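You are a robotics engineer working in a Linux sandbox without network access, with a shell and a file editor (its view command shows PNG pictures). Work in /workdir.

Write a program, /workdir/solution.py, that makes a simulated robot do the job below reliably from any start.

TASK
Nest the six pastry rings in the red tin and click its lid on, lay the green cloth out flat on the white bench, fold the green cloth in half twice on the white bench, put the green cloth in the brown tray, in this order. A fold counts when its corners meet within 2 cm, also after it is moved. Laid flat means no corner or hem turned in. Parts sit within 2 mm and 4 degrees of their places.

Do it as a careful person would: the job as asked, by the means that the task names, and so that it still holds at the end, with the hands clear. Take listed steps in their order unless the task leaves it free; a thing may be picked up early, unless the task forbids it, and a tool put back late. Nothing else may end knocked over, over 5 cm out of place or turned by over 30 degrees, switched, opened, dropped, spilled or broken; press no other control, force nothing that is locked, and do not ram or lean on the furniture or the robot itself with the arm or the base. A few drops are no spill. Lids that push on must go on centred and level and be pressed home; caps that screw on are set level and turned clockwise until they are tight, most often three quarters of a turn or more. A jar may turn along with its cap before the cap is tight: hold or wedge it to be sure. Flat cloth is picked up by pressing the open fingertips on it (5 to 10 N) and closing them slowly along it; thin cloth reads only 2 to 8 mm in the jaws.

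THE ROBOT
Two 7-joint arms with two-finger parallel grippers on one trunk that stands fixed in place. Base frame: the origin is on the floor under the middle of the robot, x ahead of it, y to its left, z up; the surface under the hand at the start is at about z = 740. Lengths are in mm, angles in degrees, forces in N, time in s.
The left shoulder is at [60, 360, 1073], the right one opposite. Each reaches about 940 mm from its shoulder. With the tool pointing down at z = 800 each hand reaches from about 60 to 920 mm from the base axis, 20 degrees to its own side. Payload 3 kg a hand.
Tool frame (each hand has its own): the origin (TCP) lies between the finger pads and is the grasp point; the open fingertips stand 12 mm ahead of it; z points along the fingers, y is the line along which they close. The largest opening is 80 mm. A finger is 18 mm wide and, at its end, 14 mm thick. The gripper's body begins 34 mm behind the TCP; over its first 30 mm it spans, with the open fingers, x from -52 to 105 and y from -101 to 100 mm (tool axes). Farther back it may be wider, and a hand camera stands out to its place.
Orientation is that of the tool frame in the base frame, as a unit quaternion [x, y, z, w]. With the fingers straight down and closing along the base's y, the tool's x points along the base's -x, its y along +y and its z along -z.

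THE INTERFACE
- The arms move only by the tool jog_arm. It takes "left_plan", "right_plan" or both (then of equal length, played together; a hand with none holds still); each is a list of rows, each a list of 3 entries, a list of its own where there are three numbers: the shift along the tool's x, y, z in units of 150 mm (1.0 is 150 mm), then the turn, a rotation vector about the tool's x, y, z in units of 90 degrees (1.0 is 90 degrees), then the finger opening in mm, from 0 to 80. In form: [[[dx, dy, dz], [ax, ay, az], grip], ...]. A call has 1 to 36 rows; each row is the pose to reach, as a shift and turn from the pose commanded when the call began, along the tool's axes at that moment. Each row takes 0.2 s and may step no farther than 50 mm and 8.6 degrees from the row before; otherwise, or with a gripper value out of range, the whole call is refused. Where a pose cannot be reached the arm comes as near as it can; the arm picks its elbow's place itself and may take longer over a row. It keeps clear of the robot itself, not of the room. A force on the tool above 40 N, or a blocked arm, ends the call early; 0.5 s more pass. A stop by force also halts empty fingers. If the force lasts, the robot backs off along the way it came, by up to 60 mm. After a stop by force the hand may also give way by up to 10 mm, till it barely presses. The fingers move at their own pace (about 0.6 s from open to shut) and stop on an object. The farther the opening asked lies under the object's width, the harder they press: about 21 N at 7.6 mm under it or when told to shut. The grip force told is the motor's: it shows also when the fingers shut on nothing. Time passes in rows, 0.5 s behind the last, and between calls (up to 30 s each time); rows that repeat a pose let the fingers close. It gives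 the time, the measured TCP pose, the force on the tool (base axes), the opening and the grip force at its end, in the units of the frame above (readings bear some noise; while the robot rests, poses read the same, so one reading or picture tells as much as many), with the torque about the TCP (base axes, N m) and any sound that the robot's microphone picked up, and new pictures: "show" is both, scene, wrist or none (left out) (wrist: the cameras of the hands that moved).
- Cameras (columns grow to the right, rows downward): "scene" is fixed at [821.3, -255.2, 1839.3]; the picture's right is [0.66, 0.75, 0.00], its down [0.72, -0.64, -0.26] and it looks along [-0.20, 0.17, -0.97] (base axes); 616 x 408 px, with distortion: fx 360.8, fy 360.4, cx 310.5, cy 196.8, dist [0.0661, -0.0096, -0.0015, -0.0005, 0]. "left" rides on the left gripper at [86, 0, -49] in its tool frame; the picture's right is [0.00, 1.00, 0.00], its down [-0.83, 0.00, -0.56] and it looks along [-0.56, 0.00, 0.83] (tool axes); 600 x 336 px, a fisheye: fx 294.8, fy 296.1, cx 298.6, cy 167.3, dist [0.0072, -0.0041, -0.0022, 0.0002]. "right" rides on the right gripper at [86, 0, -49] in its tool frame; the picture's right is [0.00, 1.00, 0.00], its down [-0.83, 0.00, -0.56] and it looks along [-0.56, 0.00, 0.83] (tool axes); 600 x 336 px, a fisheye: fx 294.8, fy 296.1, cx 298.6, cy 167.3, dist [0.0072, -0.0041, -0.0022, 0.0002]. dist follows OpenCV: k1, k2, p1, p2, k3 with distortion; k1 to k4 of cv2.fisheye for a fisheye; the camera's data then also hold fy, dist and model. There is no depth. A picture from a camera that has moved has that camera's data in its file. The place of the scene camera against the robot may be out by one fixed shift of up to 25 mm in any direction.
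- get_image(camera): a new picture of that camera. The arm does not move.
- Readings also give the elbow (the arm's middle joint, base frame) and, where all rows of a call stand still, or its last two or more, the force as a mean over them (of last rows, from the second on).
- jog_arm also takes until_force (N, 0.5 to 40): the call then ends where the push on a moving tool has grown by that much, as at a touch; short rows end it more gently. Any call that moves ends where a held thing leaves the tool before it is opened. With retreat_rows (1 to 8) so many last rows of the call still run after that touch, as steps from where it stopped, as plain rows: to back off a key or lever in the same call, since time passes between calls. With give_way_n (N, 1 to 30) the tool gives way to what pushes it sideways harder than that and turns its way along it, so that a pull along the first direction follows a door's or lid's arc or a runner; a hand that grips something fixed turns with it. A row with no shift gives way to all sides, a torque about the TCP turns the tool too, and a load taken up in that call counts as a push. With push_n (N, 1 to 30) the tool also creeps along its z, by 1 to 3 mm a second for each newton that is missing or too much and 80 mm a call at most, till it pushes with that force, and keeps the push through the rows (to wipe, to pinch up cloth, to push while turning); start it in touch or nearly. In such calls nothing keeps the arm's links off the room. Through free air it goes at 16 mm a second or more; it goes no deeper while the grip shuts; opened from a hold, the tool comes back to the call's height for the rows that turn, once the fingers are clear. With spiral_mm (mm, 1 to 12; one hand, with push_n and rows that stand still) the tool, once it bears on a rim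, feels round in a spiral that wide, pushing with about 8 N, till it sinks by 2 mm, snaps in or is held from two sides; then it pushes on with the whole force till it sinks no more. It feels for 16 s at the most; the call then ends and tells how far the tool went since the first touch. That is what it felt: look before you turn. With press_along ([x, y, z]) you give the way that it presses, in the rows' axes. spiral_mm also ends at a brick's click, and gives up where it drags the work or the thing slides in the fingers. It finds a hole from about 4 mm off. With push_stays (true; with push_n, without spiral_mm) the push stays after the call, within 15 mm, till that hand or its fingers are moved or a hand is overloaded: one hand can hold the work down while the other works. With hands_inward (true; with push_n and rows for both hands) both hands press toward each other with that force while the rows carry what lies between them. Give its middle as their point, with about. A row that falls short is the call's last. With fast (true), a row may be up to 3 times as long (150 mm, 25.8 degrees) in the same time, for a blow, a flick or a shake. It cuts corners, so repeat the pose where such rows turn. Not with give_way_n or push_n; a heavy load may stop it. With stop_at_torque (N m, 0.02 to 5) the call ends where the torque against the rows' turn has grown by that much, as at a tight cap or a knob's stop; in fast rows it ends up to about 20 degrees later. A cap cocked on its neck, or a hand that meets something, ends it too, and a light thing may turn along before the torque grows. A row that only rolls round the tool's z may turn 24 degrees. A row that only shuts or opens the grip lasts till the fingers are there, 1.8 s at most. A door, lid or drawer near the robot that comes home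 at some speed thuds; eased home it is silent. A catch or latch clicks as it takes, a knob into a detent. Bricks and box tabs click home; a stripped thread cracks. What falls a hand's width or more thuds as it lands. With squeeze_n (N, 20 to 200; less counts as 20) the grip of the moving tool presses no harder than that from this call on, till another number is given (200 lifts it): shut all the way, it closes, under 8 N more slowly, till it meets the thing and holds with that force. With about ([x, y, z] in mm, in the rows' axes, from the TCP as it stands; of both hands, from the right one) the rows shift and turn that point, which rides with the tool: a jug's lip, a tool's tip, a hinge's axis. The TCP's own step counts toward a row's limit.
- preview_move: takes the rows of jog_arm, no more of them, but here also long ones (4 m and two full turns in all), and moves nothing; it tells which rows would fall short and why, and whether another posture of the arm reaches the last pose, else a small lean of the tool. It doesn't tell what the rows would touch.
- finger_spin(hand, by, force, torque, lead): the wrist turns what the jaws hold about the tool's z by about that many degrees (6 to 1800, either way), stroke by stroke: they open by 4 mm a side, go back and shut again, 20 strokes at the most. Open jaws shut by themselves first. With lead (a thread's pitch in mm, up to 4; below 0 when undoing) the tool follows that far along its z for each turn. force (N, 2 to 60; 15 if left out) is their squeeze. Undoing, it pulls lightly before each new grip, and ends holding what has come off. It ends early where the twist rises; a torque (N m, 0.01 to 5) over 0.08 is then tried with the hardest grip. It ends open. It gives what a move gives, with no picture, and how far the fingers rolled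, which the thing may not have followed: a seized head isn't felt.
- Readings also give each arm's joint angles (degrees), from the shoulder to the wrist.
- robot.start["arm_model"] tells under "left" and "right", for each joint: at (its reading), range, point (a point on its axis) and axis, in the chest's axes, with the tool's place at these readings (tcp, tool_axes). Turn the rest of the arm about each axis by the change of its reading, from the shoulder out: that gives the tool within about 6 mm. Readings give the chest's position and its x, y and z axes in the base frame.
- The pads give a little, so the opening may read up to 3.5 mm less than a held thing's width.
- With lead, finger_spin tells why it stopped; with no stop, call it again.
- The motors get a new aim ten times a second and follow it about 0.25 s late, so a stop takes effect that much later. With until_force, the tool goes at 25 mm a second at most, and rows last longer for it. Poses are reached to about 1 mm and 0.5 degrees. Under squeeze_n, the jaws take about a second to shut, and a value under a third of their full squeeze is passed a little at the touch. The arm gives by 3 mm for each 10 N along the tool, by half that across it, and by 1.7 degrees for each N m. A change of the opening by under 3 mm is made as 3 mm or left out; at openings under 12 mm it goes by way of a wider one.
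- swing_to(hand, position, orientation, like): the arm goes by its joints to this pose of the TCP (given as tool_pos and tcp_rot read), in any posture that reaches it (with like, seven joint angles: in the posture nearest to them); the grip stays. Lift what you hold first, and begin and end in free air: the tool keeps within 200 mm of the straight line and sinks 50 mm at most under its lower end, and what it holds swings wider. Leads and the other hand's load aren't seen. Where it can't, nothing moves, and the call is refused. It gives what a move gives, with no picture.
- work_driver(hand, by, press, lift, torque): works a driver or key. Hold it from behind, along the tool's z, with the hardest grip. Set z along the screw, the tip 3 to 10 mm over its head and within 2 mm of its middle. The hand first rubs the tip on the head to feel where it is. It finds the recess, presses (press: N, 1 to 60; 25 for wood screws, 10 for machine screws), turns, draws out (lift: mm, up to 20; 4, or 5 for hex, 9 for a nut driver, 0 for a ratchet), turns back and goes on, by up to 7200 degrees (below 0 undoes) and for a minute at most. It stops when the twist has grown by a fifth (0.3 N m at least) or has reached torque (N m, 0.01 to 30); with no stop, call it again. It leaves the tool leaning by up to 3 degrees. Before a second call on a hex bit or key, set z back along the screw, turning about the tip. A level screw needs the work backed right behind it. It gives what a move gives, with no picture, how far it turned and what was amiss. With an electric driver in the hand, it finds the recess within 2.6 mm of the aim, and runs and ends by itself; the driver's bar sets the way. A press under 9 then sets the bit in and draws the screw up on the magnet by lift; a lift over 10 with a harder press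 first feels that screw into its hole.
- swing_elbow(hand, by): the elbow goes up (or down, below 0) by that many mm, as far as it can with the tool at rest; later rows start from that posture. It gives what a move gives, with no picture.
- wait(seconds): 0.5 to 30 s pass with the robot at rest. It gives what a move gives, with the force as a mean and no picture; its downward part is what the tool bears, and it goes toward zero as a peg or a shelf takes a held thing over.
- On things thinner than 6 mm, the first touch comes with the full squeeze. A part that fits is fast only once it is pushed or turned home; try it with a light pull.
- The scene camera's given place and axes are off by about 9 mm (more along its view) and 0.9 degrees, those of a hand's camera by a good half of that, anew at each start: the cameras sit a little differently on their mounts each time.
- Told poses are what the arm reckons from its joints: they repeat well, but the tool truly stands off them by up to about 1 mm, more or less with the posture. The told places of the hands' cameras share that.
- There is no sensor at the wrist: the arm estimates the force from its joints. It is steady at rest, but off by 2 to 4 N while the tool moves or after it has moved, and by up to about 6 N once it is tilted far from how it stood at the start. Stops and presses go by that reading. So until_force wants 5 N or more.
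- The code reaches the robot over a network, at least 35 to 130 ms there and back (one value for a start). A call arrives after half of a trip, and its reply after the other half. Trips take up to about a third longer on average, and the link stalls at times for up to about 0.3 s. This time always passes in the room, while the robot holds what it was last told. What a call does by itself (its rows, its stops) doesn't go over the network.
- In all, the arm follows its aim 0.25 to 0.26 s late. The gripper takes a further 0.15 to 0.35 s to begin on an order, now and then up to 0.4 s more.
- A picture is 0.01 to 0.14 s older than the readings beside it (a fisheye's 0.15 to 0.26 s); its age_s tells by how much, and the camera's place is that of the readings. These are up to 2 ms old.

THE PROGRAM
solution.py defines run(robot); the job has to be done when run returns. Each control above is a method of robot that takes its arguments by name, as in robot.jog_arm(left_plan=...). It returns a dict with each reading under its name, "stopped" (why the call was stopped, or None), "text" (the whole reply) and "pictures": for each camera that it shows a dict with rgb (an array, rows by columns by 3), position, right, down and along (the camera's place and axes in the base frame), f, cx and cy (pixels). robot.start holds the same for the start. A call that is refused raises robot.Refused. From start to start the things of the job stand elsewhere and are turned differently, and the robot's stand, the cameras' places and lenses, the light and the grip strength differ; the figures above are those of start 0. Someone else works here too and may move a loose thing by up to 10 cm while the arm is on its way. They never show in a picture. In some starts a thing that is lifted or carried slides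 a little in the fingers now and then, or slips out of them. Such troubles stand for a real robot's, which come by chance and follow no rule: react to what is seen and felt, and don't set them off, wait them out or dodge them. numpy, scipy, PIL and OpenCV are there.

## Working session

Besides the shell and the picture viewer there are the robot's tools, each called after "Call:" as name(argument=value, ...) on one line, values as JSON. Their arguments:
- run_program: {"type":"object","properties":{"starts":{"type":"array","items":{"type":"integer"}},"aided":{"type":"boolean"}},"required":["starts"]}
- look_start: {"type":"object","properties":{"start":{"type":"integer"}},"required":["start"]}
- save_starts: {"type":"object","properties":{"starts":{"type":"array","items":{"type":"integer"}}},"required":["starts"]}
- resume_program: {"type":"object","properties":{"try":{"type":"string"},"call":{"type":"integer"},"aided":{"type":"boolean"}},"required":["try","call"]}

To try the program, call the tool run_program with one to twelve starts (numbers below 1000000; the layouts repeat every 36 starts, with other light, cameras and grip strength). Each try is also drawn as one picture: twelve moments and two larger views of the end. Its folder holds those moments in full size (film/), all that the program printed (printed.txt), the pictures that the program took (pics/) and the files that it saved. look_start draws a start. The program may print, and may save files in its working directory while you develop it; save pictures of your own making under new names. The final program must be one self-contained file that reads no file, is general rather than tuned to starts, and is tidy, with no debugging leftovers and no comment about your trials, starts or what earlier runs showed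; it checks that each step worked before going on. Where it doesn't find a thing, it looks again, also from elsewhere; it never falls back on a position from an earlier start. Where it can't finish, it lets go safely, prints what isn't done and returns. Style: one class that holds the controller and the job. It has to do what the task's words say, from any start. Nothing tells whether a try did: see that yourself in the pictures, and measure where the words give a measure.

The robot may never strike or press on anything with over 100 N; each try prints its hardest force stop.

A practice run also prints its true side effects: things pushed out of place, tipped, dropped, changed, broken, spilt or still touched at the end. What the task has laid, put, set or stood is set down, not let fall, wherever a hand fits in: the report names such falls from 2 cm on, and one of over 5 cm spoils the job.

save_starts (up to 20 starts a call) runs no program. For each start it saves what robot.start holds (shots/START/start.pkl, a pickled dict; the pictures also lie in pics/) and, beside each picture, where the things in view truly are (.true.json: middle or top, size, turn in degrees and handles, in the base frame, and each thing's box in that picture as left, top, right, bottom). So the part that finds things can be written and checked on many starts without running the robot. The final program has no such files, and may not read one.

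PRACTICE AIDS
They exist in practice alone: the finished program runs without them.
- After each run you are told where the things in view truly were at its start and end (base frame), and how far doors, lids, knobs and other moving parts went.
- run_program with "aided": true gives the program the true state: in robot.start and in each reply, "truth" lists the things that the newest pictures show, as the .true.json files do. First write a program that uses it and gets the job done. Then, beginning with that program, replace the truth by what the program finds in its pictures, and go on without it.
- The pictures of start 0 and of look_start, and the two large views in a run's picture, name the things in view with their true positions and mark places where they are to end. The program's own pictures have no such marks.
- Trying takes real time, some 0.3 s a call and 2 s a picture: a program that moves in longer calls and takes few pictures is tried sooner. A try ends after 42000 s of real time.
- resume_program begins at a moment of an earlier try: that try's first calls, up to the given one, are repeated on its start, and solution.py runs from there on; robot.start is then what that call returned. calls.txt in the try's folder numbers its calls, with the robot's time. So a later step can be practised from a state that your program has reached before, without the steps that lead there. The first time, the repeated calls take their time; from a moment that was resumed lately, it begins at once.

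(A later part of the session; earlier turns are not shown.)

```bash
cd /workdir && cat src/10_head.py src/20_cloth_vision.py
```

```text
"""Nest the pastry rings, close the tin, then spread, fold and stow the cloth.

Lengths are in mm and angles in degrees, in the robot's base frame.  A pose is
[x, y, z, yaw, tilt, roll]: all angles zero is the tool pointing down with its
camera on the robot's side, and a positive tilt raises the camera's side.
"""
from collections import namedtuple
from itertools import permutations
from types import SimpleNamespace

import cv2
import numpy as np
from scipy.ndimage import gaussian_filter1d, minimum_filter1d
from scipy.optimize import least_squares
from scipy.spatial.transform import Rotation

LEFT, RIGHT = "left", "right"
HANDS = (LEFT, RIGHT)
SIDE = {LEFT: 1, RIGHT: -1}
OTHER = {LEFT: RIGHT, RIGHT: LEFT}
DOWN = np.diag([-1.0, 1.0, -1.0])
UP = np.array([0.0, 0.0, 1.0])

BENCH_Z = 740.0
TIP = 12.0                  # fingertips ahead of the TCP
CAMERA = np.array([86.0, 0.0, -49.0])       # a hand's camera, in its tool frame
TILTS = (0, 10, 19, 27)     # a leaning hand reaches farther
TIN_FLOOR = 3.0
LID_SEAT = 10.0             # the closed lid's lower edge above the bench
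KNOB_TOP = 49.0
KNOB = 22.0
SAFE_Z = 880.0              # a hand at this height clears all that lies on the bench

LENGTH, BREADTH = 500.0, 350.0      # of the cloth
DIAGONAL = float(np.hypot(LENGTH, BREADTH))
PRESS_Z = BENCH_Z + TIP     # the TCP when the fingertips touch the bench
CORNER_DEPTH = 34.0         # how far from its tip a corner is pinched
HEM_DEPTH = 16.0            # how far from the hem an edge is pinched
LEAST_GAP = {1: 1.4, 2: 3.0, 4: 5.0}        # between fingers that hold so many layers
TRAY = (320.0, 250.0)
TRAY_FLOOR_Z, TRAY_RIM_Z = BENCH_Z + 4, BENCH_Z + 30

CELL = 2.0                  # maps of the bench: rows along x, columns along y
MAP_ORIGIN = np.array([150.0, -760.0])
MAP_SHAPE = (460, 720)

# Hue range and least saturation of each colour, after white balance.
COLOURS = {
    "teal": (168, 205, 0.25), "pink": (322, 352, 0.22), "orange": (11, 29, 0.42),
    "yellow": (33, 58, 0.30), "green": (95, 134, 0.20), "purple": (245, 290, 0.20),
    "red": (350, 370, 0.36), "brown": (7, 32, 0.22), "cloth": (115, 166, 0.17),
}
# Colour, radius and height of the round things; for the tin, of its red band.
ROUND = {
    "teal": ("teal", 11.4, 30.0), "pink": ("pink", 14.8, 30.0),
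    "orange": ("orange", 18.3, 30.0), "yellow": ("yellow", 21.8, 30.0),
    "green": ("green", 25.3, 30.0), "purple": ("purple", 28.8, 30.0),
    "lid": ("red", 36.4, 28.4), "tin": ("red", 36.1, 10.3),
}
RINGS = ("teal", "pink", "orange", "yellow", "green", "purple")

# Both hands at once: their middle, the heading of the line from the right hand to the left,
# their distance, how far each is turned toward the other, how far the right one leans away
# from the left, and how far both lean about the line.
Pair = namedtuple("Pair", "x y z line span toe splay pitch", defaults=(90.0, 0.0, 0.0))


class Failed(Exception):
    """A step of the job could not be done."""


# ---------------------------------------------------------------- geometry

def unit(v):
    v = np.asarray(v, float)
    return v / np.maximum(np.linalg.norm(v, axis=-1, keepdims=True), 1e-9)


def heading(v):
    return float(np.degrees(np.arctan2(v[1], v[0])))


def direction(angle):
    return np.array([np.cos(np.radians(angle)), np.sin(np.radians(angle))])


def across(v):
    """The plane vector v turned a quarter turn to the left."""
    return np.array([-v[1], v[0]])


def wrap(angle, period=360.0):
    return (angle + period / 2) % period - period / 2


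def pose_at(xy, z, yaw=0.0, tilt=0.0, roll=0.0):
    return np.array([xy[0], xy[1], z, yaw, tilt, roll], float)


def raised(pose, z):
    return np.r_[pose[:2], z, pose[3:]]


def shifted(pose, by):
    return pose + np.r_[by, np.zeros(6 - len(by))]


def tool_axes(pose):
    """The tool's axes in the base frame, as columns."""
    (sa, sb, sc), (ca, cb, cc) = np.sin(np.radians(pose[3:])), np.cos(np.radians(pose[3:]))
    return np.array([[ca * cb, ca * sb * sc - sa * cc, ca * sb * cc + sa * sc],
                     [sa * cb, sa * sb * sc + ca * cc, sa * sb * cc - ca * sc],
                     [-sb, cb * sc, cb * cc]]) @ DOWN


def turned(pose, pivot, angle):
    """A pose leaned by an angle about a level axis through its TCP."""
    turn = Rotation.from_rotvec(np.r_[pivot, 0.0] * angle, degrees=True).as_matrix()
    yaw, tilt, roll = Rotation.from_matrix(turn @ tool_axes(pose) @ DOWN).as_euler("ZYX", degrees=True)
    return np.r_[pose[:3], pose[3] + wrap(yaw - pose[3]), tilt, roll]


def underside(pose):
    """The height of the lowest corner of the gripper's body."""
    body = np.array([[x, y, -34.0] for x in (-52, 105) for y in (-100, 100)])
    return pose[2] + (body @ tool_axes(pose)[2]).min()


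# ---------------------------------------------------------------- pictures

def lens_angle(shot, theta):
    k, t2 = shot.dist, theta * theta
    return theta * (1 + t2 * (k[0] + t2 * (k[1] + t2 * (k[2] + t2 * k[3]))))


def project(shot, points):
    """Pixels at which a hand camera sees points."""
    local = (np.asarray(points, float) - shot.eye) @ shot.axes.T
    radial = np.maximum(np.hypot(local[..., 0], local[..., 1]), 1e-9)
    scale = lens_angle(shot, np.minimum(np.arctan2(radial, local[..., 2]), 1.6)) / radial
    return local[..., :2] * scale[..., None] * shot.focal + shot.centre


def unproject(shot, pixels, z):
    """Where the rays through pixels meet the level z."""
    plane = (np.asarray(pixels, float) - shot.centre) / shot.focal
    seen = np.maximum(np.linalg.norm(plane, axis=-1), 1e-9)
    theta = seen
    for _ in range(4):
        theta = theta + seen - lens_angle(shot, theta)
    rays = np.concatenate([plane * (np.sin(theta) / seen)[..., None],
                           np.cos(theta)[..., None]], axis=-1) @ shot.axes
    return shot.eye + rays * ((z - shot.eye[2]) / np.minimum(rays[..., 2:], -1e-3))


def sample(image, pixels, outside=0.0):
    """An image's values at pixels, interpolated."""
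    flat = np.asarray(pixels, np.float32).reshape(-1, 2)
    rows = np.resize(flat, (-(-len(flat) // 512), 512, 2))
    values = cv2.remap(image, rows, None, cv2.INTER_LINEAR,
                       borderMode=cv2.BORDER_CONSTANT, borderValue=outside)
    return values.ravel()[:len(flat)].reshape(np.shape(pixels)[:-1])


def correct_mount(shot, offset):
    """Applies a calibration: the mount's shift and turn, and how far blur moves an edge."""
    shot.eye = shot.told_eye + offset[:3] @ shot.told_axes
    shot.axes = Rotation.from_rotvec(offset[3:6], degrees=True).as_matrix() @ shot.told_axes
    shot.fringe = offset[6]


def bench_tint(rgb):
    """The colour cast of a picture that shows mostly bench."""
    pixels = rgb[20:240:4, 60:-60:4].reshape(-1, 3).astype(np.float32) + 1
    pixels = pixels[pixels.mean(axis=1) > np.percentile(pixels.mean(axis=1), 55)]
    return np.median(pixels / pixels.mean(axis=1, keepdims=True), axis=0)


def make_shot(picture, hand, pose, gap, tint, offset):
    """A hand camera's picture, white-balanced, with its geometry and blind spots."""
    rgb = cv2.GaussianBlur(picture["rgb"].astype(np.float32), (0, 0), 0.7) / tint
    hsv = cv2.cvtColor((rgb / 255).astype(np.float32), cv2.COLOR_RGB2HSV)
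    light = (picture["rgb"] / (255 * tint)).astype(np.float32) ** 2.2
    shot = SimpleNamespace(
        purity=cv2.GaussianBlur(np.ptp(light, axis=2), (0, 0), 0.7) * 400,
        hand=hand, pose=pose, hue=hsv[..., 0], saturation=hsv[..., 1],
        chroma=np.ptp(rgb, axis=2).astype(np.float32), grey=rgb.mean(axis=2).astype(np.float32),
        told_eye=np.array(picture["position"], float),
        told_axes=np.array([picture["right"], picture["down"], picture["along"]], float),
        focal=np.array([picture["f"], picture["fy"]]), dist=picture["dist"],
        centre=np.array([picture["cx"], picture["cy"]]), masks={}, lookups={})
    correct_mount(shot, offset)
    blind = np.zeros(shot.hue.shape, np.uint8)
    for side in (-1, 1):
        finger = np.array([[x, side * (gap / 2 + y), z] for x in (-11, 11)
                           for y, z in ((0, 13), (15, 13), (0, -14), (20, -6), (42, -34))])
        hull = cv2.convexHull(project(shot, pose[:3] + finger @ tool_axes(pose).T).astype(np.int32))
        cv2.fillConvexPoly(blind, hull, 1)
    blind = cv2.dilate(blind, np.ones((3, 3), np.uint8), iterations=5 if offset.any() else 16)
    rows, columns = np.indices(blind.shape)
    blind[np.hypot(columns - shot.centre[0], rows - shot.centre[1]) > 305] = 1
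    shot.visible = (1 - blind).astype(np.float32)
    return shot


def colour_mask(shot, colour):
    if colour not in shot.masks:
        low, high, saturation = COLOURS[colour]
        mask = ((shot.hue - low) % 360 < high - low) & (shot.saturation > saturation)
        shot.masks[colour] = (mask & (shot.chroma > 5)).astype(np.float32)
    return shot.masks[colour]


def to_cells(xy):
    """Map pixels (column, row) of places on the bench."""
    return ((np.asarray(xy)[..., :2] - MAP_ORIGIN) / CELL)[..., ::-1]


def to_bench(cells):
    return np.asarray(cells, float)[..., ::-1] * CELL + MAP_ORIGIN


def map_of(shot, image, z=BENCH_Z + 2):
    """An image of a shot, laid out on the bench's map."""
    if z not in shot.lookups:
        xy = to_bench(np.indices(MAP_SHAPE)[::-1].transpose(1, 2, 0))
        shot.lookups[z] = project(shot, np.dstack([xy, np.full(MAP_SHAPE, z)])).astype(np.float32)
    return cv2.remap(image, shot.lookups[z], None, cv2.INTER_LINEAR)


def disc(size):
    return cv2.getStructuringElement(cv2.MORPH_ELLIPSE, (size, size))


# ---------------------------------------------------------------- round things

def label(name):
    return name + " ring" if name in RINGS else name


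def width(name):
    """How wide a thing is where it is held."""
    return KNOB if name == "lid" else 2 * ROUND[name][1]


def hold_height(name):
    """The TCP above the foot of a held thing."""
    return 47.0 if name == "lid" else 32.0


def close_views(grasp):
    """Poses above a grasp, to either side, from which the camera sees the thing's wall well."""
    axes = tool_axes(grasp)
    behind = np.linalg.norm((axes @ CAMERA)[:2])
    aside = np.sqrt(max(0.0, (84 + 1.2 * grasp[4]) ** 2 - behind ** 2))
    return [shifted(grasp, side * axes[:, 1] + 48 * UP) for side in {-aside, aside}]


def sight(shot, point):
    """The level direction in which a camera sees a point."""
    return unit((point - shot.eye) * [1, 1, 0])


def cross_bearings(shots, readings, point=None):
    """A vector, and the error along the line of sight that its readings in several shots share."""
    sights = [sight(shot, readings[0] if point is None else point) for shot in shots]
    terms = np.vstack([np.c_[np.eye(3), along] for along in sights])
    solution = np.linalg.lstsq(terms, np.ravel(readings), rcond=None)[0]
    return np.r_[solution[:2], readings[0][2]], solution[3]


def outline(shot, name, foot, axis=UP):
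    """Points on a round thing's silhouette, from its foot, and their normals in the picture."""
    _, radius, height = ROUND[name]
    first = unit(np.cross(axis, [0.3, 1.0, 0.7]))
    angles = np.linspace(0, 2 * np.pi, 64, endpoint=False)[:, None]
    radial = np.cos(angles) * first + np.sin(angles) * np.cross(axis, first)
    view = shot.eye - foot
    along = view @ axis
    facing = radial @ view > radius
    on_foot = facing if along > 0 else ~facing
    on_top = ~facing if along > height else facing
    if 0 < along <= height:
        on_foot = on_top = facing
    if name == "tin":
        on_top = np.zeros_like(facing)
    nested = name in RINGS and abs(foot[2] - BENCH_Z - TIN_FLOOR) < 1e-6
    if nested:                              # the tin hides the lower part of the wall
        on_foot = np.zeros_like(facing)
    points = [radial[on_foot] * radius, radial[on_top] * radius + axis * height]
    tangents = [np.cross(axis, radial[on_foot]), np.cross(axis, radial[on_top])]
    level = view - along * axis
    if np.linalg.norm(level) > radius + 1:
        cosine = radius / np.linalg.norm(level)
        steps = np.arange(17.5 if nested else 2.5, height - 1, 3.0)[:, None]
        for side in (-1, 1):
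            edge = cosine * unit(level) + side * np.sqrt(1 - cosine ** 2) * np.cross(axis, unit(level))
            points.append(edge * radius + steps * axis)
            tangents.append(np.tile(axis, (len(steps), 1)))
    points, tangents = np.vstack(points), np.vstack(tangents)
    pixels = project(shot, foot + points)
    normals = unit(project(shot, foot + points + 0.2 * tangents) - pixels)[:, ::-1] * [1, -1]
    outward = pixels - project(shot, foot + axis * height / 2)
    return points, normals * np.sign((normals * outward).sum(axis=1))[:, None]


def find_edges(shot, name, foot, axis=UP, reach=4.0):
    """Pairs a thing's silhouette with the edges of its colour in the picture."""
    points, normals = outline(shot, name, foot, axis)
    if len(points) < 8:
        return SimpleNamespace(points=points[:0], normals=normals[:0], pixels=normals[:0], seen=0)
    pixels = project(shot, foot + points)
    steps = np.arange(-reach - 3, reach + 3.1, 0.5)
    lines = pixels[:, None] + steps[:, None] * normals[:, None]
    seen = sample(shot.visible, lines[:, [len(steps) // 2 - 6, len(steps) // 2 + 6]]).min(axis=1) > 0.9
    total = np.cumsum(sample(colour_mask(shot, ROUND[name][0]), lines), axis=1)
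    drop = (2 * total[:, 4:-4] - total[:, :-8] - total[:, 8:]) / 4
    best = np.argmax(drop - 0.02 * np.abs(steps[4:-4]), axis=1)
    rows = np.arange(len(points))
    chroma = sample(shot.purity, lines)
    window = np.clip(best[:, None] + np.arange(-1, 9), 0, len(steps) - 2)
    fall = np.maximum(chroma[rows[:, None], window] - chroma[rows[:, None], window + 1], 0) ** 2
    shift = ((steps[window] + 0.25) * fall).sum(axis=1) / np.maximum(fall.sum(axis=1), 1e-6)
    found = pixels + shift[:, None] * normals
    good = seen & (drop[rows, best] > 0.5) & (fall.sum(axis=1) > 0.02) & (sample(shot.visible, found) > 0.9)
    return SimpleNamespace(points=points[good], normals=normals[good], pixels=found[good],
                           seen=int(seen.sum()))


def edge_errors(shot, edges, foot, turn=None):
    points = edges.points if turn is None else edges.points @ turn.T
    return ((project(shot, foot + points) - edges.pixels) * edges.normals).sum(axis=1) + shot.fringe


def fit_round(shot, name, foot, shifts=np.eye(3)[:2], axis=UP, hinges=(), reaches=(6, 3, 2)):
    """Fits a round thing's silhouette; it may shift along `shifts` and turn about `hinges`."""
    foot, count = np.array(foot, float), len(shifts)
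    hinges = np.reshape(hinges, (-1, 3))
    # The last unknown swells the silhouette: light and shade move a colour's edge a little.
    stiffness = np.r_[np.full(count + len(hinges), 0.03), 4.0 if count == 3 or name == "tin" else 0.8]

    def turn(x):
        return Rotation.from_rotvec(x[count:-1] @ hinges, degrees=True).as_matrix()

    def errors(x):
        return np.r_[edge_errors(shot, edges, foot + x[:count] @ shifts, turn(x)) + x[-1], stiffness * x]

    for reach in reaches:
        edges = find_edges(shot, name, foot, axis, reach)
        if len(edges.points) < 10:
            return SimpleNamespace(foot=foot, axis=axis, match=0.0, count=0)
        result = least_squares(errors, np.zeros(len(stiffness)), loss="soft_l1", f_scale=0.4, max_nfev=15)
        foot, axis = foot + result.x[:count] @ shifts, turn(result.x) @ axis
    pixel = np.linalg.norm(foot - shot.eye) / shot.focal[0]
    close = int((np.abs(result.fun[:len(edges.points)]) < max(1.1, 0.55 / pixel)).sum())
    match = close / max(edges.seen, 24) if abs(result.x[-1]) < 1.3 + 0.7 / pixel else 0.0
    return SimpleNamespace(foot=foot, axis=axis, match=match, count=close)


def detect_round(shot, name, z=BENCH_Z):
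    """Fits of an upright round thing at the patches of its colour, the best first."""
    colour, radius, height = ROUND[name]
    mask = colour_mask(shot, colour)
    patches = cv2.dilate((mask * shot.visible).astype(np.uint8), np.ones((3, 3), np.uint8))
    _, _, stats, centres = cv2.connectedComponentsWithStats(patches)
    span = np.linspace(-1, 1, 21) * (radius + 15)
    grid = np.stack(np.meshgrid(span, span, [0.0]), axis=-1).reshape(-1, 3)
    fits = []
    for index in 1 + np.argsort(-stats[1:, cv2.CC_STAT_AREA])[:5]:
        guess = np.r_[unproject(shot, centres[index], z + height / 2)[:2], z]
        if stats[index, cv2.CC_STAT_AREA] < 30 or np.linalg.norm(guess - shot.eye) > 850:
            continue
        points, normals = outline(shot, name, guess)
        if len(points) < 8:
            continue
        pixels = project(shot, guess + grid[:, None] + points[::2])
        margin = max(1.2, 0.6 * (span[1] - span[0]) * shot.focal[0] / np.linalg.norm(guess - shot.eye))
        score = (sample(mask, pixels - margin * normals[::2])
                 * (1 - sample(mask, pixels + margin * normals[::2], 1.0))).sum(axis=1)
        fit = fit_round(shot, name, guess + grid[np.argmax(score)], reaches=(3 * margin + 2, 3, 2))
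        if name == "tin" and sample(mask, project(shot, fit.foot + 20 * UP)) > 0.5:
            continue
        if fit.match > 0.45:
            fits.append(fit)
    return sorted(fits, key=lambda fit: -fit.match)


def detect_lying(shot, name):
    """The best fit of a ring that lies on its side, or None."""
    colour, radius, height = ROUND[name]
    mask = (colour_mask(shot, colour) * shot.visible).astype(np.uint8)
    _, _, stats, centres = cv2.connectedComponentsWithStats(cv2.dilate(mask, np.ones((5, 5), np.uint8)))
    fits = []
    for index in 1 + np.argsort(-stats[1:, cv2.CC_STAT_AREA])[:2]:
        middle = unproject(shot, centres[index], BENCH_Z + radius)
        if stats[index, cv2.CC_STAT_AREA] > 80 and np.linalg.norm(middle - shot.eye) < 600:
            for angle in range(0, 180, 20):
                axis = np.r_[direction(angle), 0.0]
                fits.append(fit_round(shot, name, middle - axis * height / 2, axis=axis, hinges=[UP],
                                      reaches=(12, 6, 3, 2)))
    return max((fit for fit in fits if fit.match > 0.65), key=lambda fit: fit.match, default=None)


def hide_round(shot, name, foot, axis):
    """Marks what a round thing covers in a picture as not visible."""
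    hull = cv2.convexHull(project(shot, foot + outline(shot, name, foot, axis)[0]).astype(np.int32))
    cv2.fillConvexPoly(shot.visible, hull, 0.0)
    cv2.polylines(shot.visible, [hull], True, 0.0, 5)


def adjust_mounts(shots, places, offsets):
    """Refines the cameras' mounts and the things' places together, from many views."""
    names, hands = list(places), sorted({shot.hand for shot in shots})
    prior = np.tile([0.1] * 3 + [1.0] * 4, len(hands))
    x = np.r_[np.ravel([offsets[hand] for hand in hands]), np.ravel([places[n][:2] for n in names])]

    def unpack(x):
        mounts = dict(zip(hands, x[:len(prior)].reshape(-1, 7)))
        for shot in shots:
            correct_mount(shot, mounts[shot.hand])
        return mounts, {n: np.r_[xy, BENCH_Z] for n, xy in zip(names, x[len(prior):].reshape(-1, 2))}

    def errors(x):
        feet = unpack(x)[1]
        return np.concatenate([edge_errors(shot, edges, feet[name]) for shot, name, edges in pairs]
                              + [prior * x[:len(prior)], 0.01 * (x - first)])

    for slack in (25, 6):
        feet, pairs, first = unpack(x)[1], [], x.copy()
        for shot in shots:
            for name in names:
                fit = fit_round(shot, name, feet[name], reaches=(12, 4, 2))
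                if fit.match > 0.6 and name != "tin" and np.linalg.norm(fit.foot - feet[name]) < slack:
                    pairs.append((shot, name, find_edges(shot, name, fit.foot, reach=2)))
        result = least_squares(errors, x, loss="soft_l1", f_scale=0.5, max_nfev=30, x_scale="jac")
        x = result.x
    return unpack(x)


# ---------------------------------------------------------------- the cloth in pictures

def colour_map(shots, colour, z=BENCH_Z + 2):
    """The map cells that have a colour, and those that are seen at all."""
    seen = sum(map_of(shot, shot.visible, z) for shot in shots)
    coloured = sum(map_of(shot, colour_mask(shot, colour) * shot.visible, z) for shot in shots)
    mask = (coloured > np.maximum(0.5 * seen, 0.3)).astype(np.uint8)
    mask = cv2.morphologyEx(cv2.morphologyEx(mask, cv2.MORPH_OPEN, disc(3)), cv2.MORPH_CLOSE, disc(3))
    return mask, seen > 0.5


def border(mask):
    """The outline, anticlockwise in even steps, of a map's largest patch; None if that is small."""
    contours = cv2.findContours(mask, cv2.RETR_EXTERNAL, cv2.CHAIN_APPROX_NONE)[0]
    contour = max(contours, key=cv2.contourArea, default=None)
    if contour is None or cv2.contourArea(contour) * CELL ** 2 < 4000:
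        return None
    points = to_bench(contour[:, 0])
    points = gaussian_filter1d(points, 1.2, axis=0, mode="wrap")
    if area(points) < 0:
        points = points[::-1]
    closed = np.vstack([points, points[:1]])
    run = np.r_[0, np.cumsum(np.linalg.norm(np.diff(closed, axis=0), axis=1))]
    steps = np.arange(0, run[-1] - 1, CELL)
    points = np.c_[np.interp(steps, run, closed[:, 0]), np.interp(steps, run, closed[:, 1])]
    tangents = unit(np.roll(points, -2, axis=0) - np.roll(points, 2, axis=0))
    return points + 0.45 * CELL * tangents[:, ::-1] * [1, -1]


def cross(a, b):
    return a[..., 0] * b[..., 1] - a[..., 1] * b[..., 0]


def area(points):
    return cross(points, np.roll(points, -1, axis=0)).sum() / 2


def fit_line(points):
    """A point on the line through these points, and its direction from the first to the last."""
    middle = points.mean(axis=0)
    along = np.linalg.svd(points - middle)[2][0]
    return middle, along * np.sign((points[-1] - points[0]) @ along)


def meet(first, second):
    """Where two lines cross."""
    return first[0] + first[1] * cross(second[0] - first[0], second[1]) / cross(first[1], second[1])


def find_corners(points):
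    """The jutting corners of an outline."""
    ahead, behind = (unit(np.roll(points, -step, axis=0) - points) for step in (14, -14))
    angles = np.degrees(np.arctan2(cross(ahead, behind), (ahead * behind).sum(axis=1))) % 360
    corners = []
    for index in np.flatnonzero((angles < 135) & (angles == minimum_filter1d(angles, 29, mode="wrap"))):
        sides = [np.take(points, index + way * np.arange(3, 22), axis=0, mode="wrap") for way in (1, -1)]
        lines = [fit_line(side) for side in sides]
        angle = np.degrees(np.arccos(np.clip(lines[0][1] @ lines[1][1], -1, 1)))
        apex = meet(*lines) if 25 < angle < 150 else points[index]
        blunt = float(np.linalg.norm(apex - points[index]))
        rough = max(np.abs(cross(side - line[0], line[1])).max() for side, line in zip(sides, lines))
        corners.append(SimpleNamespace(
            tip=apex if blunt < 5 else points[index], angle=angle, blunt=blunt,
            inward=unit(ahead[index] + behind[index]), flaw=blunt + rough + abs(angle - 90) / 4))
    return corners


def nearest(points, places):
    """The points of an outline that are nearest to some places."""
    return points[np.linalg.norm(points - np.asarray(places)[..., None, :], axis=-1).argmin(axis=-1)]


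def depth_in(points, xy):
    """How far a place lies inside an outline; below 0, outside."""
    return cv2.pointPolygonTest(points.astype(np.float32), (float(xy[0]), float(xy[1])), True)


def fit_rectangle(points):
    """The four straight sides that fit an outline; its corners go anticlockwise, a long side first."""
    box = cv2.boxPoints(cv2.minAreaRect(points.astype(np.float32))).astype(float)
    box = box if area(box) > 0 else box[::-1]
    box = np.roll(box, -int(np.linalg.norm(box[1] - box[0]) < np.linalg.norm(box[2] - box[1])), axis=0)
    lines = [fit_line(nearest(points, np.linspace(a, b, 40)[3:-3])) for a, b in zip(box, np.roll(box, -1, axis=0))]
    corners = box
    if all(cross(lines[i - 1][1], lines[i][1]) > 0.8 for i in range(4)):
        corners = np.array([meet(lines[i - 1], lines[i]) for i in range(4)])
    sharp = [corner for corner in find_corners(points) if abs(corner.angle - 90) < 20 and corner.blunt < 7]
    matches = [[corner.tip for corner in sharp if np.linalg.norm(corner.tip - xy) < 24] for xy in corners]
    corners = np.array([tips[0] if tips else xy for tips, xy in zip(matches, corners)])
    sides = np.roll(corners, -1, axis=0) - corners
    return SimpleNamespace(
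        corners=corners, middle=corners.mean(axis=0), axis=wrap(heading(sides[0] - sides[2]), 180),
        lengths=np.linalg.norm(sides[::2], axis=1), breadths=np.linalg.norm(sides[1::2], axis=1),
        rough=max(abs(depth_in(corners, xy)) for xy in points[::3]), sharp=all(matches),
        blunt=np.linalg.norm(nearest(points, corners) - corners, axis=1).max())


def measures(rectangle, length, breadth, under, over):
    """Whether an outline is a clean rectangle whose sides are this long, within a margin."""
    errors = np.r_[rectangle.lengths - length, rectangle.breadths - breadth]
    return -under < errors.min() and errors.max() < over and rectangle.rough < 14 and rectangle.blunt < 20


def lies_flat(points):
    """Whether an outline is that of the whole cloth, with no corner or hem turned in."""
    rectangle = fit_rectangle(points)
    return (area(points) > 0.94 * LENGTH * BREADTH and measures(rectangle, LENGTH, BREADTH, 28, 20)
            and rectangle.breadths.min() > BREADTH - 14 and rectangle.sharp)


def long_edges(points):
    """Pairs of corners, the left one first, that may be the ends of one of the cloth's long edges."""
    edges = []
    for left, right in permutations(find_corners(points), 2):
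        along = left.tip - right.tip
        if LENGTH - 60 < np.linalg.norm(along) < LENGTH + 20 and abs(heading(along) - 90) < 52:
            beyond = cross(points - right.tip, unit(along))
            way = -np.sign(beyond.mean())           # the side on which the cloth's body is not
            clean, other = sorted((left, right), key=lambda corner: corner.flaw)
            covered = [xy for xy in np.linspace(clean.tip, other.tip, 200) if depth_in(points, xy) > 12]
            edges.append(SimpleNamespace(
                corners={LEFT: left, RIGHT: right}, way=way, flaw=1.5 * clean.flaw + other.flaw,
                overhang=(way * beyond).max(), seam=covered[0] if covered else None,
                along=unit(other.tip - clean.tip), clean=clean))
    return edges


def seam_contrast(shot, start, along):
    """How dark a line a picture shows on the cloth, from near a place on in about this direction."""
    steps, offsets = np.arange(0, 90, 2.0), np.arange(-22, 22.1, 1.0)
    contrasts = []
    for angle in np.arange(-12, 12.1, 1.5) + heading(along):
        xy = start + steps[:, None, None] * direction(angle) + offsets[:, None] * across(direction(angle))
        pixels = project(shot, np.dstack([xy, np.full(xy.shape[:2], BENCH_Z + 4)]))
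        light = np.log(sample(shot.grey, pixels) + 1)
        cloth = sample(colour_mask(shot, "cloth") * shot.visible, pixels) > 0.9
        darkness = (light[:, :-8] + light[:, 8:]) / 2 - light[:, 4:-4]
        contrasts.append((darkness * cloth[:, :-8] * cloth[:, 8:]).mean(axis=0).max())
    return max(contrasts)


def has_moved(shot, points):
    """Whether a picture shows cloth well outside an earlier outline."""
    mask = colour_map([shot], "cloth")[0] & colour_map([shot], "cloth", BENCH_Z + 24)[0]
    around = np.zeros_like(mask)
    cv2.circle(around, tuple(int(v) for v in to_cells(shot.pose)), int(260 / CELL), 1, -1)
    cv2.fillPoly(around, [to_cells(points).astype(np.int32)], 0)
    return cv2.morphologyEx(mask & around, cv2.MORPH_OPEN, disc(7)).sum() * CELL ** 2 > 1200


# ---------------------------------------------------------------- the bench and the tray in pictures

def bench_edge(shots, start, outward):
    """Where the bench ends, going from a place on it in a direction."""
    steps = np.arange(0, 560, CELL)
    xy = start + steps[:, None, None] * outward + np.arange(-150, 151, 10)[:, None] * across(outward)
    strength = np.zeros(len(steps) - 6)
    for shot in shots:
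        pixels = project(shot, np.dstack([xy, np.full(xy.shape[:2], BENCH_Z)]))
        grey, chroma, seen = (sample(image, pixels) for image in (shot.grey, shot.chroma, shot.visible))
        change = (np.abs(grey[6:] - grey[:-6]) + np.abs(chroma[6:] - chroma[:-6])) / (grey[:-6] + 10)
        strength = np.maximum(strength, np.median(change * (seen[6:] * seen[:-6] > 0.9), axis=1))
    return start + steps[np.argmax(strength > min(0.7 * strength.max(), 0.3))] * outward


def detect_tray(shot):
    """The rectangle of the tray's rim, or None."""
    mask = colour_map([shot], "brown", TRAY_RIM_Z)[0]
    _, labels, stats, _ = cv2.connectedComponentsWithStats(cv2.morphologyEx(mask, cv2.MORPH_CLOSE, disc(7)))
    for index in 1 + np.argsort(-stats[1:, cv2.CC_STAT_AREA])[:4]:
        points = border((labels == index).astype(np.uint8))
        if points is not None:
            rectangle = fit_rectangle(points)
            if np.abs([rectangle.lengths - TRAY[0], rectangle.breadths - TRAY[1]]).max() < 22:
                return rectangle
    return None
```

```bash
cd /workdir && cat src/30_control.py src/50_room.py
```

```text
class Job:
    """The robot's controller and the job."""

    def __init__(self, robot):
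        self.robot = robot
        self.state = robot.start
        chest = np.array(self.state["chest position"])
        self.shoulder = {h: chest + self.state["arm_model"][h]["point"][0] for h in HANDS}
        self.grip = {hand: 80.0 for hand in HANDS}
        self.mount = {hand: np.zeros(7) for hand in HANDS}
        self.tint = {}
        self.places = {}
        self.nested = []
        self.pile = np.zeros((0, 2))
        self.load = {hand: None for hand in HANDS}
        self.hold = np.zeros(3)
        self.off_centre = {hand: 0.0 for hand in HANDS}
        self.tin_bias = 0.0
        self.snapped = False
        self.near_edge = self.left_edge = None
        self.work = self.cloth = self.tray = self.tray_home = None

    # ------------------------------------------------------------ arms

    def pose(self, hand):
        """The hand's pose, with its yaw unwound as far as the wrist is."""
        position = np.array(self.state[hand + "_tool_pos"], float)
        axes = Rotation.from_quat(self.state[hand + "_tcp_rot"]).as_matrix()
        yaw, tilt, roll = Rotation.from_matrix(axes @ DOWN).as_euler("ZYX", degrees=True)
        wound = self.bearing(hand, position) + SIDE[hand] * self.state[hand + "_joint angles"][6]
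        return np.r_[position, wound + wrap(yaw - wound), tilt, roll]

    def gap(self, hand):
        return self.state[hand + "_finger_gap"]

    def bearing(self, hand, xy):
        return heading(xy[:2] - self.shoulder[hand][:2])

    def slack(self, hand, pose):
        """How far a pose lies within the arm's reach and the wrist's range; below 0, outside."""
        axis = tool_axes(pose)[:, 2]
        wrist = pose[:3] - 207 * axis - self.shoulder[hand]
        depth = wrist @ axis
        span = np.hypot(np.linalg.norm(wrist - depth * axis) - 88, depth)
        twist = SIDE[hand] * (pose[3] - self.bearing(hand, pose))
        return min(712 - span, span - 245, 2 * (twist + 192), 2 * (102 - twist))

    def path_slack(self, hand, poses):
        return min(self.slack(hand, a + (b - a) * t) for a, b in zip(poses, poses[1:])
                   for t in np.linspace(0, 1, 9)[1:])

    def move(self, paths, speed=220.0, dwell=0, **options):
        """Takes hands through lists of poses together; tells whether they got there."""
        poses = {hand: [self.pose(hand)] for hand in paths}
        for goals in zip(*paths.values()):
            steps = [goal - poses[hand][-1] for hand, goal in zip(paths, goals)]
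            count = int(np.ceil(max(max(np.linalg.norm(step[:3]) / min(0.2 * speed, 48),
                                        (np.linalg.norm(step[3:5]) + abs(step[5])) / 8, 1e-3)
                                    for step in steps)))
            for hand, step in zip(paths, steps):
                start = poses[hand][-1]
                poses[hand] += [start + step * (i + 1) / count for i in range(count)]
        poses = {hand: rows[1:] + rows[-1:] * dwell for hand, rows in poses.items()}
        for first in range(0, max(len(next(iter(poses.values()))) - 1, 1), 35):
            chunk = {hand: rows[first:first + 36] for hand, rows in poses.items()}
            self.jog({hand: self.rows(hand, rows) for hand, rows in chunk.items()}, **options)
            if self.state["stopped"] or any(np.linalg.norm(self.pose(hand)[:3] - rows[-1][:3]) > 16
                                            for hand, rows in chunk.items()):
                return False
        return True

    def rows(self, hand, poses):
        here = self.pose(hand)
        axes = tool_axes(here)
        return [[((pose[:3] - here[:3]) @ axes / 150).tolist(),
                 (Rotation.from_matrix(axes.T @ tool_axes(pose)).as_rotvec(degrees=True) / 90).tolist(),
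                 self.grip[hand]] for pose in poses]

    def jog(self, plans, **options):
        try:
            self.state = self.robot.jog_arm(**{h + "_plan": rows for h, rows in plans.items()}, **options)
        except self.robot.Refused as refusal:
            raise Failed(f"a move was refused: {refusal}") from refusal
        self.snapped |= any(line.startswith("heard") and ("snap" in line or "click" in line)
                            for line in self.state["text"].splitlines())

    def go(self, hand, *poses, **options):
        return self.move({hand: poses}, **options)

    def settle(self, hand, pose):
        """Goes to a pose close by, as exactly as the arm can."""
        for _ in range(3):
            self.go(hand, pose, speed=120, dwell=1)
            if np.linalg.norm(self.pose(hand)[:2] - pose[:2]) < 0.4:
                break

    def fingers(self, hands, *openings, **options):
        """Takes the fingers through these openings while the hands stand still."""
        openings = [float(np.clip(opening, 0, 80)) for opening in openings]
        self.jog({hand: [[[0, 0, 0], [0, 0, 0], opening] for opening in openings] for hand in hands},
                 **options)
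        self.grip.update({hand: openings[-1] for hand in hands})

    def route(self, hand, start, goal, z):
        """Poses that lead from start to goal at the height z or above, within reach."""
        ends = [raised(start, max(start[2], z)), raised(goal, max(goal[2], z))]
        routes = [ends]
        bearings = [self.bearing(hand, end) for end in ends]
        for radius in (560, 460, 660):
            easy = [np.r_[self.shoulder[hand][:2] + radius * direction(bearing), end[2:]]
                    for bearing, end in zip(bearings, ends)]
            routes.append([ends[0], *easy, ends[1]])
        return max(routes, key=lambda poses: min(self.path_slack(hand, poses), 0)) + [goal]

    def travel(self, hand, goal, z=SAFE_Z, **options):
        poses = self.route(hand, self.pose(hand), goal, z)
        moving = [b for a, b in zip([self.pose(hand)] + poses, poses) if np.abs(b - a).max() > 1]
        return self.go(hand, *(moving or [goal]), **options)

    def park(self, hand):
        """Takes a hand out of the other's way."""
        rest = pose_at([400, SIDE[hand] * 470], 1060)
        if np.linalg.norm(self.pose(hand) - rest) > 10:
            self.travel(hand, rest)
            self.straighten(hand)

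    def straighten(self, hand):
        """Brings the elbow back on top if it has wandered off."""
        joints = self.state[hand + "_joint angles"]
        if abs(joints[2]) > 45 or abs(joints[4]) > 60:
            pose = self.pose(hand)
            bearing = self.bearing(hand, pose)
            like = [-SIDE[hand] * bearing, 0, 0, 135, 0, 45, SIDE[hand] * (pose[3] - bearing)]
            try:
                self.state = self.robot.swing_to(
                    hand=hand, position=pose[:3].tolist(),
                    orientation=self.state[hand + "_tcp_rot"], like=[float(q) for q in like])
            except self.robot.Refused:
                pass

    # ------------------------------------------------------------ cameras

    def shoot(self, hand):
        picture = self.robot.get_image(camera=hand)["pictures"][hand]
        if hand not in self.tint:
            self.tint[hand] = bench_tint(picture["rgb"])
        return make_shot(picture, hand, self.pose(hand), self.gap(hand), self.tint[hand], self.mount[hand])

    def look_from(self, hand, pose, z=SAFE_Z):
        self.travel(hand, pose, z, dwell=3)
        return self.shoot(hand)

    def view_pose(self, hand, xy, height, yaw=0.0):
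        """A pose within reach from which the camera, about this high, has xy in mid view."""
        for tilt in (30, 20, 10, 0, -10):
            pose = pose_at(xy, BENCH_Z, yaw, tilt)
            axes = tool_axes(pose)
            ray = axes @ unit([-0.5, 0.0, 0.866])
            pose[:3] += ray * height / ray[2] - axes @ CAMERA
            if self.slack(hand, pose) > 15:
                return pose
        middle = self.shoulder[hand][:2] + 520 * direction(self.bearing(hand, pose))
        if np.linalg.norm(middle - xy) < 30:
            return pose_at(middle, 1000, 0, 20)
        return self.view_pose(hand, xy + 30 * unit(middle - xy), height, yaw)

    # ------------------------------------------------------------ making room

    def slide_tin(self, xy):
        """Takes the closed tin by its knob and shifts it, barely off the bench, without turning it."""
        for _ in range(6):
            hand, foot = self.tin_hand(), self.seat("lid")
            if np.linalg.norm(foot[:2] - xy) < 12:
                return
            self.park(OTHER[hand])
            grasps = [pose_at(foot, foot[2] + hold_height("lid"), self.bearing(hand, foot) + SIDE[hand] * twist, tilt)
                      for tilt in TILTS for twist in sorted(range(-180, 91, 15), key=abs)]
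            grasp = max(grasps, key=lambda pose: min(8, self.slack(hand, self.close_view(hand, pose)), self.path_slack(
                hand, [shifted(pose, 50 * UP), pose, np.r_[xy, pose[2:]], np.r_[xy, pose[2] + 50, pose[3:]]])))
            self.grip[hand] = KNOB + 16
            fits = detect_round(self.look_from(hand, self.close_view(hand, grasp)), "lid", foot[2])
            if not fits:
                self.places["lid"] = self.places["tin"]
                self.find_again("lid")
            self.places["tin"] = np.r_[(fits[0].foot if fits else self.places["lid"])[:2], BENCH_Z]
            if fits and np.linalg.norm(fits[0].foot - foot) < 12:
                grasp[:2] = fits[0].foot[:2]
                self.shift_tin(hand, grasp, xy)
        raise Failed("the tin could not be shifted")

    def shift_tin(self, hand, grasp, xy):
        self.go(hand, shifted(grasp, 45 * UP), shifted(grasp, 20 * UP), speed=150)
        try:
            self.grasp(hand, "lid", grasp, self.seat("lid"))
        except Failed:
            return self.release(hand)
        start = shifted(self.pose(hand), 2 * UP)
        goal = np.r_[xy, start[2:]]
        ease = np.r_[unit(goal - start)[:2], 0.0] * min(6, np.linalg.norm(goal - start) / 8)
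        if self.go(hand, start, shifted(start, ease), shifted(start, 3 * ease), shifted(goal, -3 * ease),
                   shifted(goal, -ease), goal, speed=100):
            self.go(hand, shifted(goal, -5 * UP), until_force=6)
        self.places["tin"] = np.r_[self.pose(hand)[:2], BENCH_Z]
        return self.release(hand)

    def find_tray(self):
        """Looks for the tray, first where it was last seen."""
        spots = [(x, y) for y in (-420, -200) for x in (560, 420, 700)]
        self.grip[RIGHT] = 80.0
        for xy in ([] if self.tray is None else [self.tray.middle]) + spots:
            for _ in range(2):
                tray = detect_tray(self.look_from(RIGHT, self.view_pose(RIGHT, np.array(xy, float), 440)))
                if tray is None:
                    break
                if np.linalg.norm(tray.middle - xy) < 70:
                    self.tray = tray
                    return
                xy = tray.middle
        raise Failed("the tray is not found")

    def slide_tray(self, xy):
        """Takes the tray by its left rim and slides it to a place, without turning it."""
        self.park(LEFT)
        for _ in range(5):
            self.find_tray()
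            way = xy - self.tray.middle
            if np.linalg.norm(way) < 15:
                return
            rim = self.tray.middle + (TRAY[1] / 2 - 2) * across(direction(self.tray.axis))
            grasp = pose_at(rim, TRAY_RIM_Z + 1, self.tray.axis)
            self.grip[RIGHT] = 34.0
            self.travel(RIGHT, shifted(grasp, 24 * UP), z=830, dwell=2)
            if self.go(RIGHT, grasp, until_force=6):
                self.fingers([RIGHT], 0, 0)
                if self.gap(RIGHT) > LEAST_GAP[1]:
                    ease = 8 * unit(way)
                    self.go(RIGHT, *(shifted(grasp, by) for by in (ease, way - ease, way)), speed=100)
                    self.tray.middle = self.tray.middle + (self.pose(RIGHT) - grasp)[:2]
                self.fingers([RIGHT], 22, 22)
            self.go(RIGHT, shifted(self.pose(RIGHT), 50 * UP), speed=150)
        raise Failed("the tray could not be slid")

    def make_room(self):
        """Chooses where on the bench to work on the cloth, and takes the tin out of the way."""
        self.park(LEFT)
        self.find_tray()
        self.tray_home = self.tray.middle
        self.work = np.array([max(self.near_edge + 190, 600), max(self.tray.corners[:, 1].max() + 345, -40)])
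        self.cloth = self.work
        aside = np.array([730, self.left_edge - 80])
        if self.places["tin"][1] < aside[1] - 30 or self.places["tin"][0] < aside[0] - 100:
            self.slide_tin(aside)
```

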